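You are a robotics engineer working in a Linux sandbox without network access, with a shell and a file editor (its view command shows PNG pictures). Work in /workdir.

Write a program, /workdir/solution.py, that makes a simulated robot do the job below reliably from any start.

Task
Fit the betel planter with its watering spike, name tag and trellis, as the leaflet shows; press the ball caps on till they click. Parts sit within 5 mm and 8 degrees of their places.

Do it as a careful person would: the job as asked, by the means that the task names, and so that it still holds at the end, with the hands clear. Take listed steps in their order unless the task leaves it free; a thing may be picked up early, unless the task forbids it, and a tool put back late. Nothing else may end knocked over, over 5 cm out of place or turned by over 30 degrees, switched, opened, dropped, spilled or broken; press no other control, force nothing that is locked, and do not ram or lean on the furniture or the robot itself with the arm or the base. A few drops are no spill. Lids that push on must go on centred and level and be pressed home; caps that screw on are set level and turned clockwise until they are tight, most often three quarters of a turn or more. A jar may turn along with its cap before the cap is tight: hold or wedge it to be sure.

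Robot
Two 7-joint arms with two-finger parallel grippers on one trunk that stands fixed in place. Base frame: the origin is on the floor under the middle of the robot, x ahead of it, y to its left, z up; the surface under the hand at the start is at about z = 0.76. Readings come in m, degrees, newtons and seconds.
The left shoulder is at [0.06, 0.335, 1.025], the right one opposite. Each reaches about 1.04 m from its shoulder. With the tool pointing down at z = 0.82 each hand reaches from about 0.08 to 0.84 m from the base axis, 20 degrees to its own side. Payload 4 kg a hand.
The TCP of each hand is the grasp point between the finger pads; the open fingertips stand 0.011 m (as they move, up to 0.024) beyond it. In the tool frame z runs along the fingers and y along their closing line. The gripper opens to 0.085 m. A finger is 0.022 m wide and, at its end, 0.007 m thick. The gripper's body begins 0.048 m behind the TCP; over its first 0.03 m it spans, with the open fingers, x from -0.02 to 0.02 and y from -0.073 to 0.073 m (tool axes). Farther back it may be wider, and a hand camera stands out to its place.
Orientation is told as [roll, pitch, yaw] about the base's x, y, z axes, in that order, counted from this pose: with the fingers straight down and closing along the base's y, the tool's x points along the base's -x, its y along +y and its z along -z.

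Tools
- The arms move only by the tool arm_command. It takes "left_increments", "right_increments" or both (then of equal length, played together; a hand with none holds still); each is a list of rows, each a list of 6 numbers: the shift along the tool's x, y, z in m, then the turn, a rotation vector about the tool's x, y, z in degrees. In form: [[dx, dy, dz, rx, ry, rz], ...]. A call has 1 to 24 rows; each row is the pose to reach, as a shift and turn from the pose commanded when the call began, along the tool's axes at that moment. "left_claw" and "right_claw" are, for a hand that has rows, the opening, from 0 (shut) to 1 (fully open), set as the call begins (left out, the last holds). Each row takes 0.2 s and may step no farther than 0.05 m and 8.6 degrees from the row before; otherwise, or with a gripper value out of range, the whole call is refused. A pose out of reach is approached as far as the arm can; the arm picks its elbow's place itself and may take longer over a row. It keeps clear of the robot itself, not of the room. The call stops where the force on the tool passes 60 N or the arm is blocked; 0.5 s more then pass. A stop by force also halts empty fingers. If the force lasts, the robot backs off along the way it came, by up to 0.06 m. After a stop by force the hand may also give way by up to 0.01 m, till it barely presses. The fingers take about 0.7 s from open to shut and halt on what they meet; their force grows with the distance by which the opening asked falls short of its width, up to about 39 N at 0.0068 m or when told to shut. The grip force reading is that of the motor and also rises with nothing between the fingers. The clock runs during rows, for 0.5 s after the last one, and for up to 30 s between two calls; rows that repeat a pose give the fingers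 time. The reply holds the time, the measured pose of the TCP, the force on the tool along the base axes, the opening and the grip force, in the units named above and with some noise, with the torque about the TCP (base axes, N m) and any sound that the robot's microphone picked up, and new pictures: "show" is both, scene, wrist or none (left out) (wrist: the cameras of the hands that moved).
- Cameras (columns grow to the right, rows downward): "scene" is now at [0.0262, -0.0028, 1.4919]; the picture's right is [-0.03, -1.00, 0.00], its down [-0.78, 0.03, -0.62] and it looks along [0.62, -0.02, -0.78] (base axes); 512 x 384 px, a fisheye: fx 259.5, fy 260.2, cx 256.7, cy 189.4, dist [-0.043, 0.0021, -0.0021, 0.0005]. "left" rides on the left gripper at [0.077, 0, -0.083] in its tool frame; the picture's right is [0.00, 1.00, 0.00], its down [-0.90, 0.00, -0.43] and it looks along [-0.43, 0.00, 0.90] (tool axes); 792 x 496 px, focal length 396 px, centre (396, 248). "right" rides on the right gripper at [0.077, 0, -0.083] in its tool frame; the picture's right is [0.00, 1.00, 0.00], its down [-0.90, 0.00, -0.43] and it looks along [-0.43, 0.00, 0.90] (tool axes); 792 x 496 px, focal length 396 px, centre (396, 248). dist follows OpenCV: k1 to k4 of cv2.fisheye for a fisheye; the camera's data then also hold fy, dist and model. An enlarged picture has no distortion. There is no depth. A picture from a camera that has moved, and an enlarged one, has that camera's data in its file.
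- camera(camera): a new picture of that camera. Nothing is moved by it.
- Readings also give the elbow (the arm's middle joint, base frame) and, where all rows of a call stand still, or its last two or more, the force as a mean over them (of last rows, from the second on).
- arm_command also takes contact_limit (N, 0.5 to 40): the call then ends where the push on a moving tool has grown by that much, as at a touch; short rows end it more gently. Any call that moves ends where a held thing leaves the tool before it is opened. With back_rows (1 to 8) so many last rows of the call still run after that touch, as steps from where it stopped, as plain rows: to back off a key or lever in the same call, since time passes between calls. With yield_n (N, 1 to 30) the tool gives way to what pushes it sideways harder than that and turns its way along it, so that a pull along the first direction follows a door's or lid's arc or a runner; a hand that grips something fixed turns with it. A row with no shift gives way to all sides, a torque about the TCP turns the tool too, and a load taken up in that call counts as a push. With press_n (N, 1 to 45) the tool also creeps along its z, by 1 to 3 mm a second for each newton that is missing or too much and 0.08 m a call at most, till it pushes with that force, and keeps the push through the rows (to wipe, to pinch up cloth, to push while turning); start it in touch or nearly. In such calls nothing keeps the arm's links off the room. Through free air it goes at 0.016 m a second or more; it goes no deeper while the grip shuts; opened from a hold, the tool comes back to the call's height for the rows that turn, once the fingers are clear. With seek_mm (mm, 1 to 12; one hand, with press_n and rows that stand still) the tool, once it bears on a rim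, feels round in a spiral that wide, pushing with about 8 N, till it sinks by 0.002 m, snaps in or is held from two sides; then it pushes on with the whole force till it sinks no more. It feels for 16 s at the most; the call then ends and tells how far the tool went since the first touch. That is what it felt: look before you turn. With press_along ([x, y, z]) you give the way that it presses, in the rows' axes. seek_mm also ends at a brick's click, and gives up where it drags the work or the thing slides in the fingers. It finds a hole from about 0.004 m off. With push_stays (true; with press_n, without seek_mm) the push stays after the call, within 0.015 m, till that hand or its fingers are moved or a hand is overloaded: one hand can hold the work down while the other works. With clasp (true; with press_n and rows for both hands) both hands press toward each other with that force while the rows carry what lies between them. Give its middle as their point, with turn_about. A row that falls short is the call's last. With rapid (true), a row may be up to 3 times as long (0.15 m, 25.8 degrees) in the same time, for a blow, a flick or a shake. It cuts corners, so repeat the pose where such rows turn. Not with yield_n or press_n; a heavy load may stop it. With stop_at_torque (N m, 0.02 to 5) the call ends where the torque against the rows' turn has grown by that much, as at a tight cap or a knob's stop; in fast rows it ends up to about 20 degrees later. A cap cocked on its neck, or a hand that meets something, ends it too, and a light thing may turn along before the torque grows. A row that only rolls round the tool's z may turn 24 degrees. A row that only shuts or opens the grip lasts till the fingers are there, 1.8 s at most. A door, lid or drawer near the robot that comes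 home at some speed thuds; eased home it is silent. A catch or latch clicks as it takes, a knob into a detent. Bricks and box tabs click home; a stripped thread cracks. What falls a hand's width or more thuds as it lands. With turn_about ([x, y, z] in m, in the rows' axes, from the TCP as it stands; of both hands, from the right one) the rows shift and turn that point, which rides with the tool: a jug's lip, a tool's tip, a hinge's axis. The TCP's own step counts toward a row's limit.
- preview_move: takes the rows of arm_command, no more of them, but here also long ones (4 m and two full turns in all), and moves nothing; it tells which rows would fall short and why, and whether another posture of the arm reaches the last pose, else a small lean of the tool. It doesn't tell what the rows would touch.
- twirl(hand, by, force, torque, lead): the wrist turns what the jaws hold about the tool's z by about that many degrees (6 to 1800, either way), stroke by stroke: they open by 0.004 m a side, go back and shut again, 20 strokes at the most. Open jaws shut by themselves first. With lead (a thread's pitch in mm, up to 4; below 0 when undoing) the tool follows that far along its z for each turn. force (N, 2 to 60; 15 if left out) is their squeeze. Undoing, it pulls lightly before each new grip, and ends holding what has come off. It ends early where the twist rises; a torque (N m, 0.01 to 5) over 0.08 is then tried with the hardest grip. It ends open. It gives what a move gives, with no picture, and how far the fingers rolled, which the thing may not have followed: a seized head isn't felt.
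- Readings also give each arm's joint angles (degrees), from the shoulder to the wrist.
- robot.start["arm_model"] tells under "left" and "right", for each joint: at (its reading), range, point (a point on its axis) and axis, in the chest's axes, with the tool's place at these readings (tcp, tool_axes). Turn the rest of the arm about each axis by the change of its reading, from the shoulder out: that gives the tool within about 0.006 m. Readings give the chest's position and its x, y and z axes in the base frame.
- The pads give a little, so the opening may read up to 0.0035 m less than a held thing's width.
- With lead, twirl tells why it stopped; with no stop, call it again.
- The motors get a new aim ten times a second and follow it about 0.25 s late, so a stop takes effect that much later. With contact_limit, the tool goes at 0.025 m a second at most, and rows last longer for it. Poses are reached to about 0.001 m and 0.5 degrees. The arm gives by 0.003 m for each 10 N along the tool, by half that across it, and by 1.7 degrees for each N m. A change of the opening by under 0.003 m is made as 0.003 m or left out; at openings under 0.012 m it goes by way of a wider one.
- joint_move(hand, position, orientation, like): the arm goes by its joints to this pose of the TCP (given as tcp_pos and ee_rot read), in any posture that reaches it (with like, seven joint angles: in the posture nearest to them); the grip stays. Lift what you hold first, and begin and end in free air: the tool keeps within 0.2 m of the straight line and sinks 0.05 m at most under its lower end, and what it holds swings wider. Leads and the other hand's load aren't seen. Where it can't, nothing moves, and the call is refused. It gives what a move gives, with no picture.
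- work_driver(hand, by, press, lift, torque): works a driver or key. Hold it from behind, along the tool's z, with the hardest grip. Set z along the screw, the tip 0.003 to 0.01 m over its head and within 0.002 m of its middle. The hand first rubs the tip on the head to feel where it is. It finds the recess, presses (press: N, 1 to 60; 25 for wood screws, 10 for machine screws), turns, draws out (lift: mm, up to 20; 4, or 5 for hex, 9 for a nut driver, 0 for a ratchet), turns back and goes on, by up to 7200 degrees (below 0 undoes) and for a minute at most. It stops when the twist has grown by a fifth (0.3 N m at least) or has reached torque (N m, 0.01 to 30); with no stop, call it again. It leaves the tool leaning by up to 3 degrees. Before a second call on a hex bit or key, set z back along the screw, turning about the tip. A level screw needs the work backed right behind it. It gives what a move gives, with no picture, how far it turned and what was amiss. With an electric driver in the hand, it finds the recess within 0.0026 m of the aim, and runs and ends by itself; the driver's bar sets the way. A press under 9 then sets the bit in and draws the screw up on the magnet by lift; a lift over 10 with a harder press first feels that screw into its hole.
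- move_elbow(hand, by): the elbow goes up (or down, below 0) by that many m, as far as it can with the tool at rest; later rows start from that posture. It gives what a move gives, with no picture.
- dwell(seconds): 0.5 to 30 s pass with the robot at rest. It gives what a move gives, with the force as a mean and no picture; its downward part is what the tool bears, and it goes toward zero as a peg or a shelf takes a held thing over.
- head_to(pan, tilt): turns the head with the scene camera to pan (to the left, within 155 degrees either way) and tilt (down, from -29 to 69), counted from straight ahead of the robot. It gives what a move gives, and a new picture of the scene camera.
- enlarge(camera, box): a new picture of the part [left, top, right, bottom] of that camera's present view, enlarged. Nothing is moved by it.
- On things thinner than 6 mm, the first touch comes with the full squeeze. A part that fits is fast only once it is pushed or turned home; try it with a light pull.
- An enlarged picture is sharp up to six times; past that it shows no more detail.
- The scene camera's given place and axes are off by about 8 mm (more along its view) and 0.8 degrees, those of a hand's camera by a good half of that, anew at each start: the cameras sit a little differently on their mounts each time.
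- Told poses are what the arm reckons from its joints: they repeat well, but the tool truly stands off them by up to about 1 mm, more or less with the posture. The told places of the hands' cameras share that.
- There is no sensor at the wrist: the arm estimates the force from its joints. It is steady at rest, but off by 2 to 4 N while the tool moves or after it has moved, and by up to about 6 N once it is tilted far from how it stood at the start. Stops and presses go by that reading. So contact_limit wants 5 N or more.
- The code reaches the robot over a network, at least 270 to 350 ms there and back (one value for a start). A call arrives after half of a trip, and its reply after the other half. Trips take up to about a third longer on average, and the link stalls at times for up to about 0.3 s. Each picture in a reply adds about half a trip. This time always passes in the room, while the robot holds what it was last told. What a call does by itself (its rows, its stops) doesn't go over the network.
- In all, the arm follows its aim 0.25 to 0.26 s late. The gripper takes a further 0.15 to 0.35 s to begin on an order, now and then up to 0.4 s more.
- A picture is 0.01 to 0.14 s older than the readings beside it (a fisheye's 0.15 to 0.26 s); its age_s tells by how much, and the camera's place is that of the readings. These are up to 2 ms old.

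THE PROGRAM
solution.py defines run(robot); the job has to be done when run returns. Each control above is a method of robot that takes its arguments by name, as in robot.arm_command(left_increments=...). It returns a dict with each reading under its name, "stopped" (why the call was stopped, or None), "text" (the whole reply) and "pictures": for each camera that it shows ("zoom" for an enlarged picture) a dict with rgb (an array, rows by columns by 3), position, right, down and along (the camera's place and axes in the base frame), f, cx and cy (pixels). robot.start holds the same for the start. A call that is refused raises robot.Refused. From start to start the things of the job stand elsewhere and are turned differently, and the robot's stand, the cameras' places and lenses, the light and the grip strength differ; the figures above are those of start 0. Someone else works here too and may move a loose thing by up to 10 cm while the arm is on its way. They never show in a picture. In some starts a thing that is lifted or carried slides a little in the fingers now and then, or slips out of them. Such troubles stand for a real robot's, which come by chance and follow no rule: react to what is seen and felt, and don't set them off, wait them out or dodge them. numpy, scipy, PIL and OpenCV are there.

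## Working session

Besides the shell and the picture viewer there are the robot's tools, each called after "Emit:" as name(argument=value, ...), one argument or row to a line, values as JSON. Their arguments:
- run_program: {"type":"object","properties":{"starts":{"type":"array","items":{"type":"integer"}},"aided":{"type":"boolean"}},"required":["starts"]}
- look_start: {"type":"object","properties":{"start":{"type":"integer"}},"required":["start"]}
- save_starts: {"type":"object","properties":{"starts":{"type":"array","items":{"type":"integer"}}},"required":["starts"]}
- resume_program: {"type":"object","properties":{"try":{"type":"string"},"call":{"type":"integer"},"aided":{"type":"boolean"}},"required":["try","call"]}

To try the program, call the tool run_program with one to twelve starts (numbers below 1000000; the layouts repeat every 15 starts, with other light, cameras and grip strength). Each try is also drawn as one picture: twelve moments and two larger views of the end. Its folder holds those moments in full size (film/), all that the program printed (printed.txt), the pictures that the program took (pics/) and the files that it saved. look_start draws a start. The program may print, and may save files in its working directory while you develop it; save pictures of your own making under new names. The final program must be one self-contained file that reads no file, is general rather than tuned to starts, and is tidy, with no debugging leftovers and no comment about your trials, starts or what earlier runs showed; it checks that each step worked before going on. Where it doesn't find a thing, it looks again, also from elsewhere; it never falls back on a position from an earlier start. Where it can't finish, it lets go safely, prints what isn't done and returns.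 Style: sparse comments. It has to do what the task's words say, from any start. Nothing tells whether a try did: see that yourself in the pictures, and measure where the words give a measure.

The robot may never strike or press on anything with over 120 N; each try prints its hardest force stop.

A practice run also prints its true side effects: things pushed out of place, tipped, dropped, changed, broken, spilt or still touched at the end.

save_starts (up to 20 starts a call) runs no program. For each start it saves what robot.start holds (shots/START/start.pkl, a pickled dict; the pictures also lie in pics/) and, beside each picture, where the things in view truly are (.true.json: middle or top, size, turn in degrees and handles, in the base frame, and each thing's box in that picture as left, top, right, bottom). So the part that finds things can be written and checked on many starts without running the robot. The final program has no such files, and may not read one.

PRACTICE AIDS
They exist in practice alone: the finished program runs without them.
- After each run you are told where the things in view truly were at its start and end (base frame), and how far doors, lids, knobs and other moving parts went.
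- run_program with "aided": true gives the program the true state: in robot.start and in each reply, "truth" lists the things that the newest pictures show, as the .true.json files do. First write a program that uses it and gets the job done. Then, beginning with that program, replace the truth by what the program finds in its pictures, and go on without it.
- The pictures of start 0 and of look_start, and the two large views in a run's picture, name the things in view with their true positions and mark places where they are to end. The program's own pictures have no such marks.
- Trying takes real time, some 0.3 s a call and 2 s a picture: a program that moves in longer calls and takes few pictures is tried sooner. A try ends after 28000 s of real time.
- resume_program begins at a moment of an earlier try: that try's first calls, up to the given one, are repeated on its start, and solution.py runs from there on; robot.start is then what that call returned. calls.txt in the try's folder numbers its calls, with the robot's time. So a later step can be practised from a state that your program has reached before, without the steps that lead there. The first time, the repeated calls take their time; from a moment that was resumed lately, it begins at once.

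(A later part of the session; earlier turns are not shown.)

View /tmp/a.png

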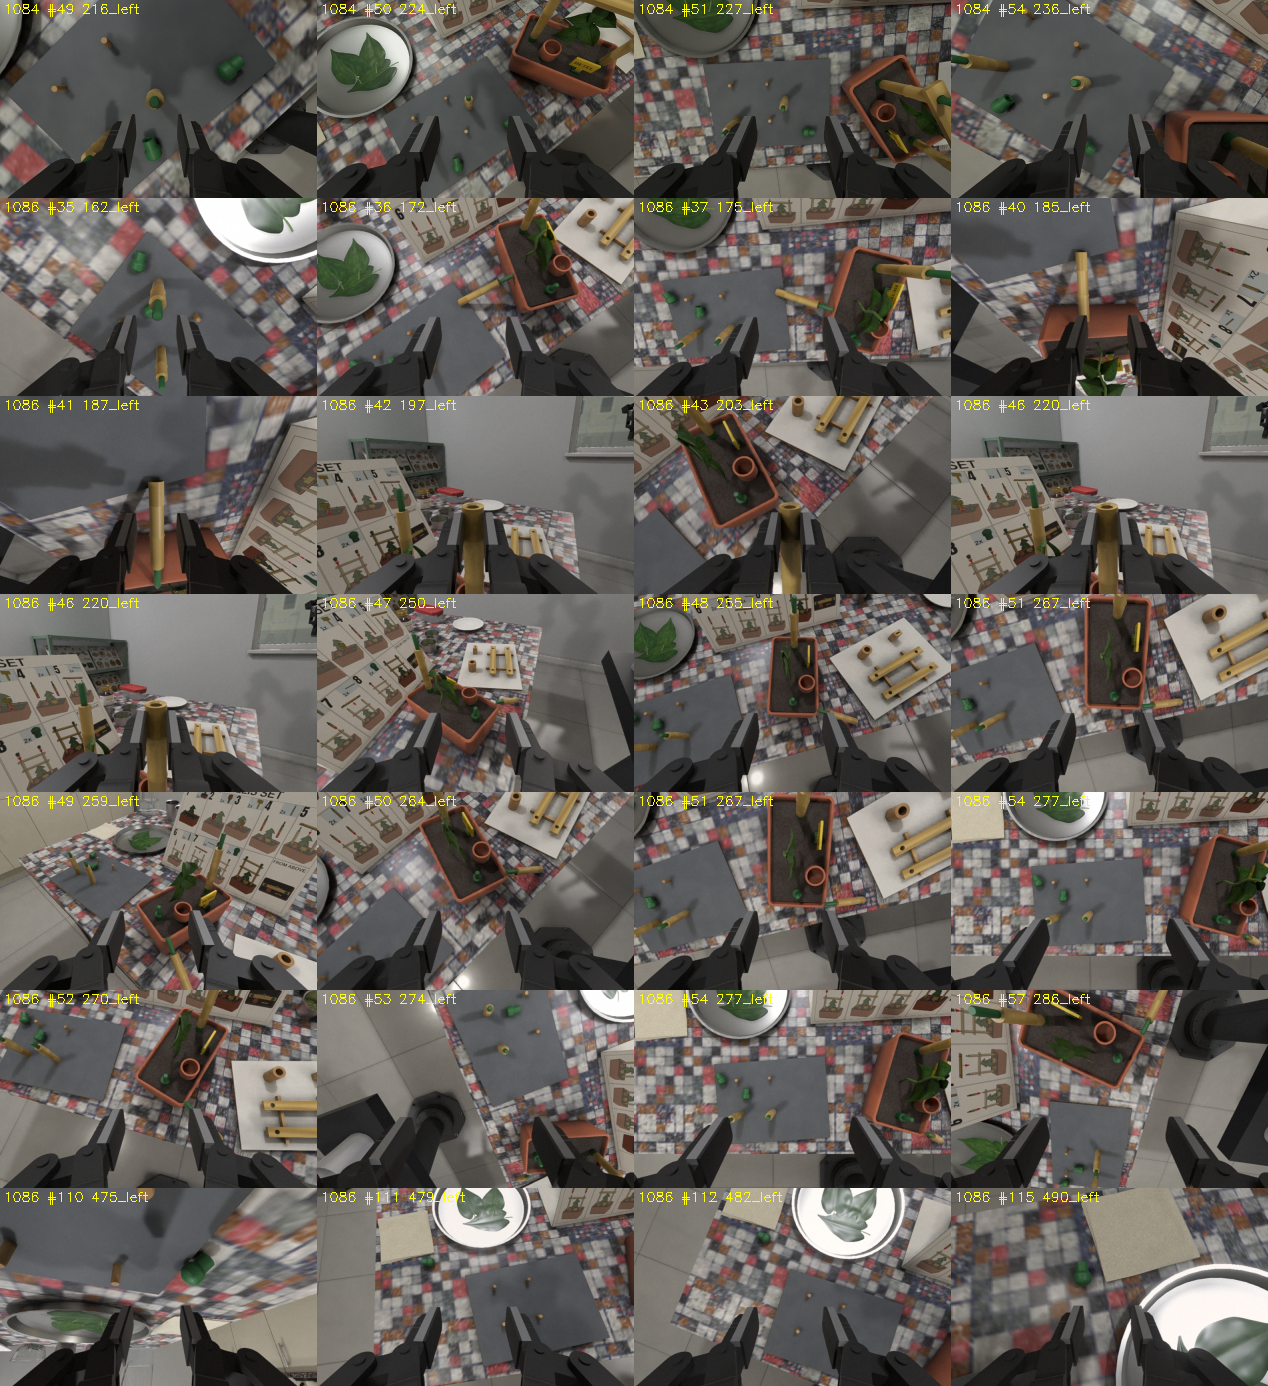

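```bash
cd /workdir && md5sum solution.py final12c_backup.txt && wc -l solution.py && python -c "import ast;ast.parse(open('solution.py').read());print('parses')" && grep -nE "open\(|pickle|imread|imwrite|np\.load|np\.save|truth|\.json" solution.py | head; grep -n "#" solution.py | head -40; grep -n "print(" solution.py
```

```text
0725563024db3ad304b3c43fd07599d8  solution.py
0725563024db3ad304b3c43fd07599d8  final12c_backup.txt
1903 solution.py
parses
32:# ---------------------------------------------------------------- geometry
98:# ---------------------------------------------------------------- the things
250:# Per kind: its main colour, and the ways it can rest as (roll, tilt, the yaws to try).
353:# ---------------------------------------------------------------- vision
355:# Per colour: hue, its tolerance, and the saturations between which it becomes certain.
400:        # In bright light the warm colours lose their red first.
523:    # A tag that is nearly upright stands in a slot, which leaves it little room to lean.
731:# ---------------------------------------------------------------- the arms
734:BRUSH = -2 * MM  # room that is accepted as a last resort
1009:# ---------------------------------------------------------------- the table
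1202:# ---------------------------------------------------------------- the job
1204:# Per kind, the ways to grip it: the place between the pads (closing along its y), the width in mm, and a cost.
1214:# More ways, good only for getting a part out of an awkward place.
1225:# How far in mm the fingertips reach past that place, how far it lies off the pads' middle, and a cost.
1229:EASY = 11  # a plan that costs more is cramped or has gone wrong before
1239:        # The pads have to reach past a round part's axis, at a pinch only with one corner.
1250:        # Its slot is narrow, and it shows only its edge in the hand: it may have tipped between the pads unseen.
1263:    # ------------------------------------------------------------ looking
1385:        # A cap lies in the fingers' shadow: its outline cannot tell a slide.
1450:    # ------------------------------------------------------------ taking
1517:        # For a flat tag the fingertips go right down to the ground.
1522:        # Too wide a gap means that something else was caught along with the part.
1528:        # The jaws centre the part along their closing line.
1611:        # The slanted fingers meet the rim with their side edges, 7 mm ahead of their tips' middle.
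1639:        # A fallen tag offers only its edges; back in its holder it can be taken by its faces.
1658:    # ------------------------------------------------------------ placing
1687:            # A tag that cannot be laid flat is set down on its foot, leaning so that it tips over into the layby.
1732:            # In some grips the camera faces away from the place.
1738:        # A hard touch would turn the tag between the pads.
1756:            # A tag that jams with its foot in the slot is turned upright there.
1773:        # Seen edge on, a fallen tag looks much like one that stands.
1784:        # A tilted hand sets the lower edge of its fingertips on the cap's axis, so that the cap stays level.
1820:    # ------------------------------------------------------------ the whole
1902:        print(f'Not finished: {failure}. Not fitted: {", ".join(left) or "all parts"}.')
```

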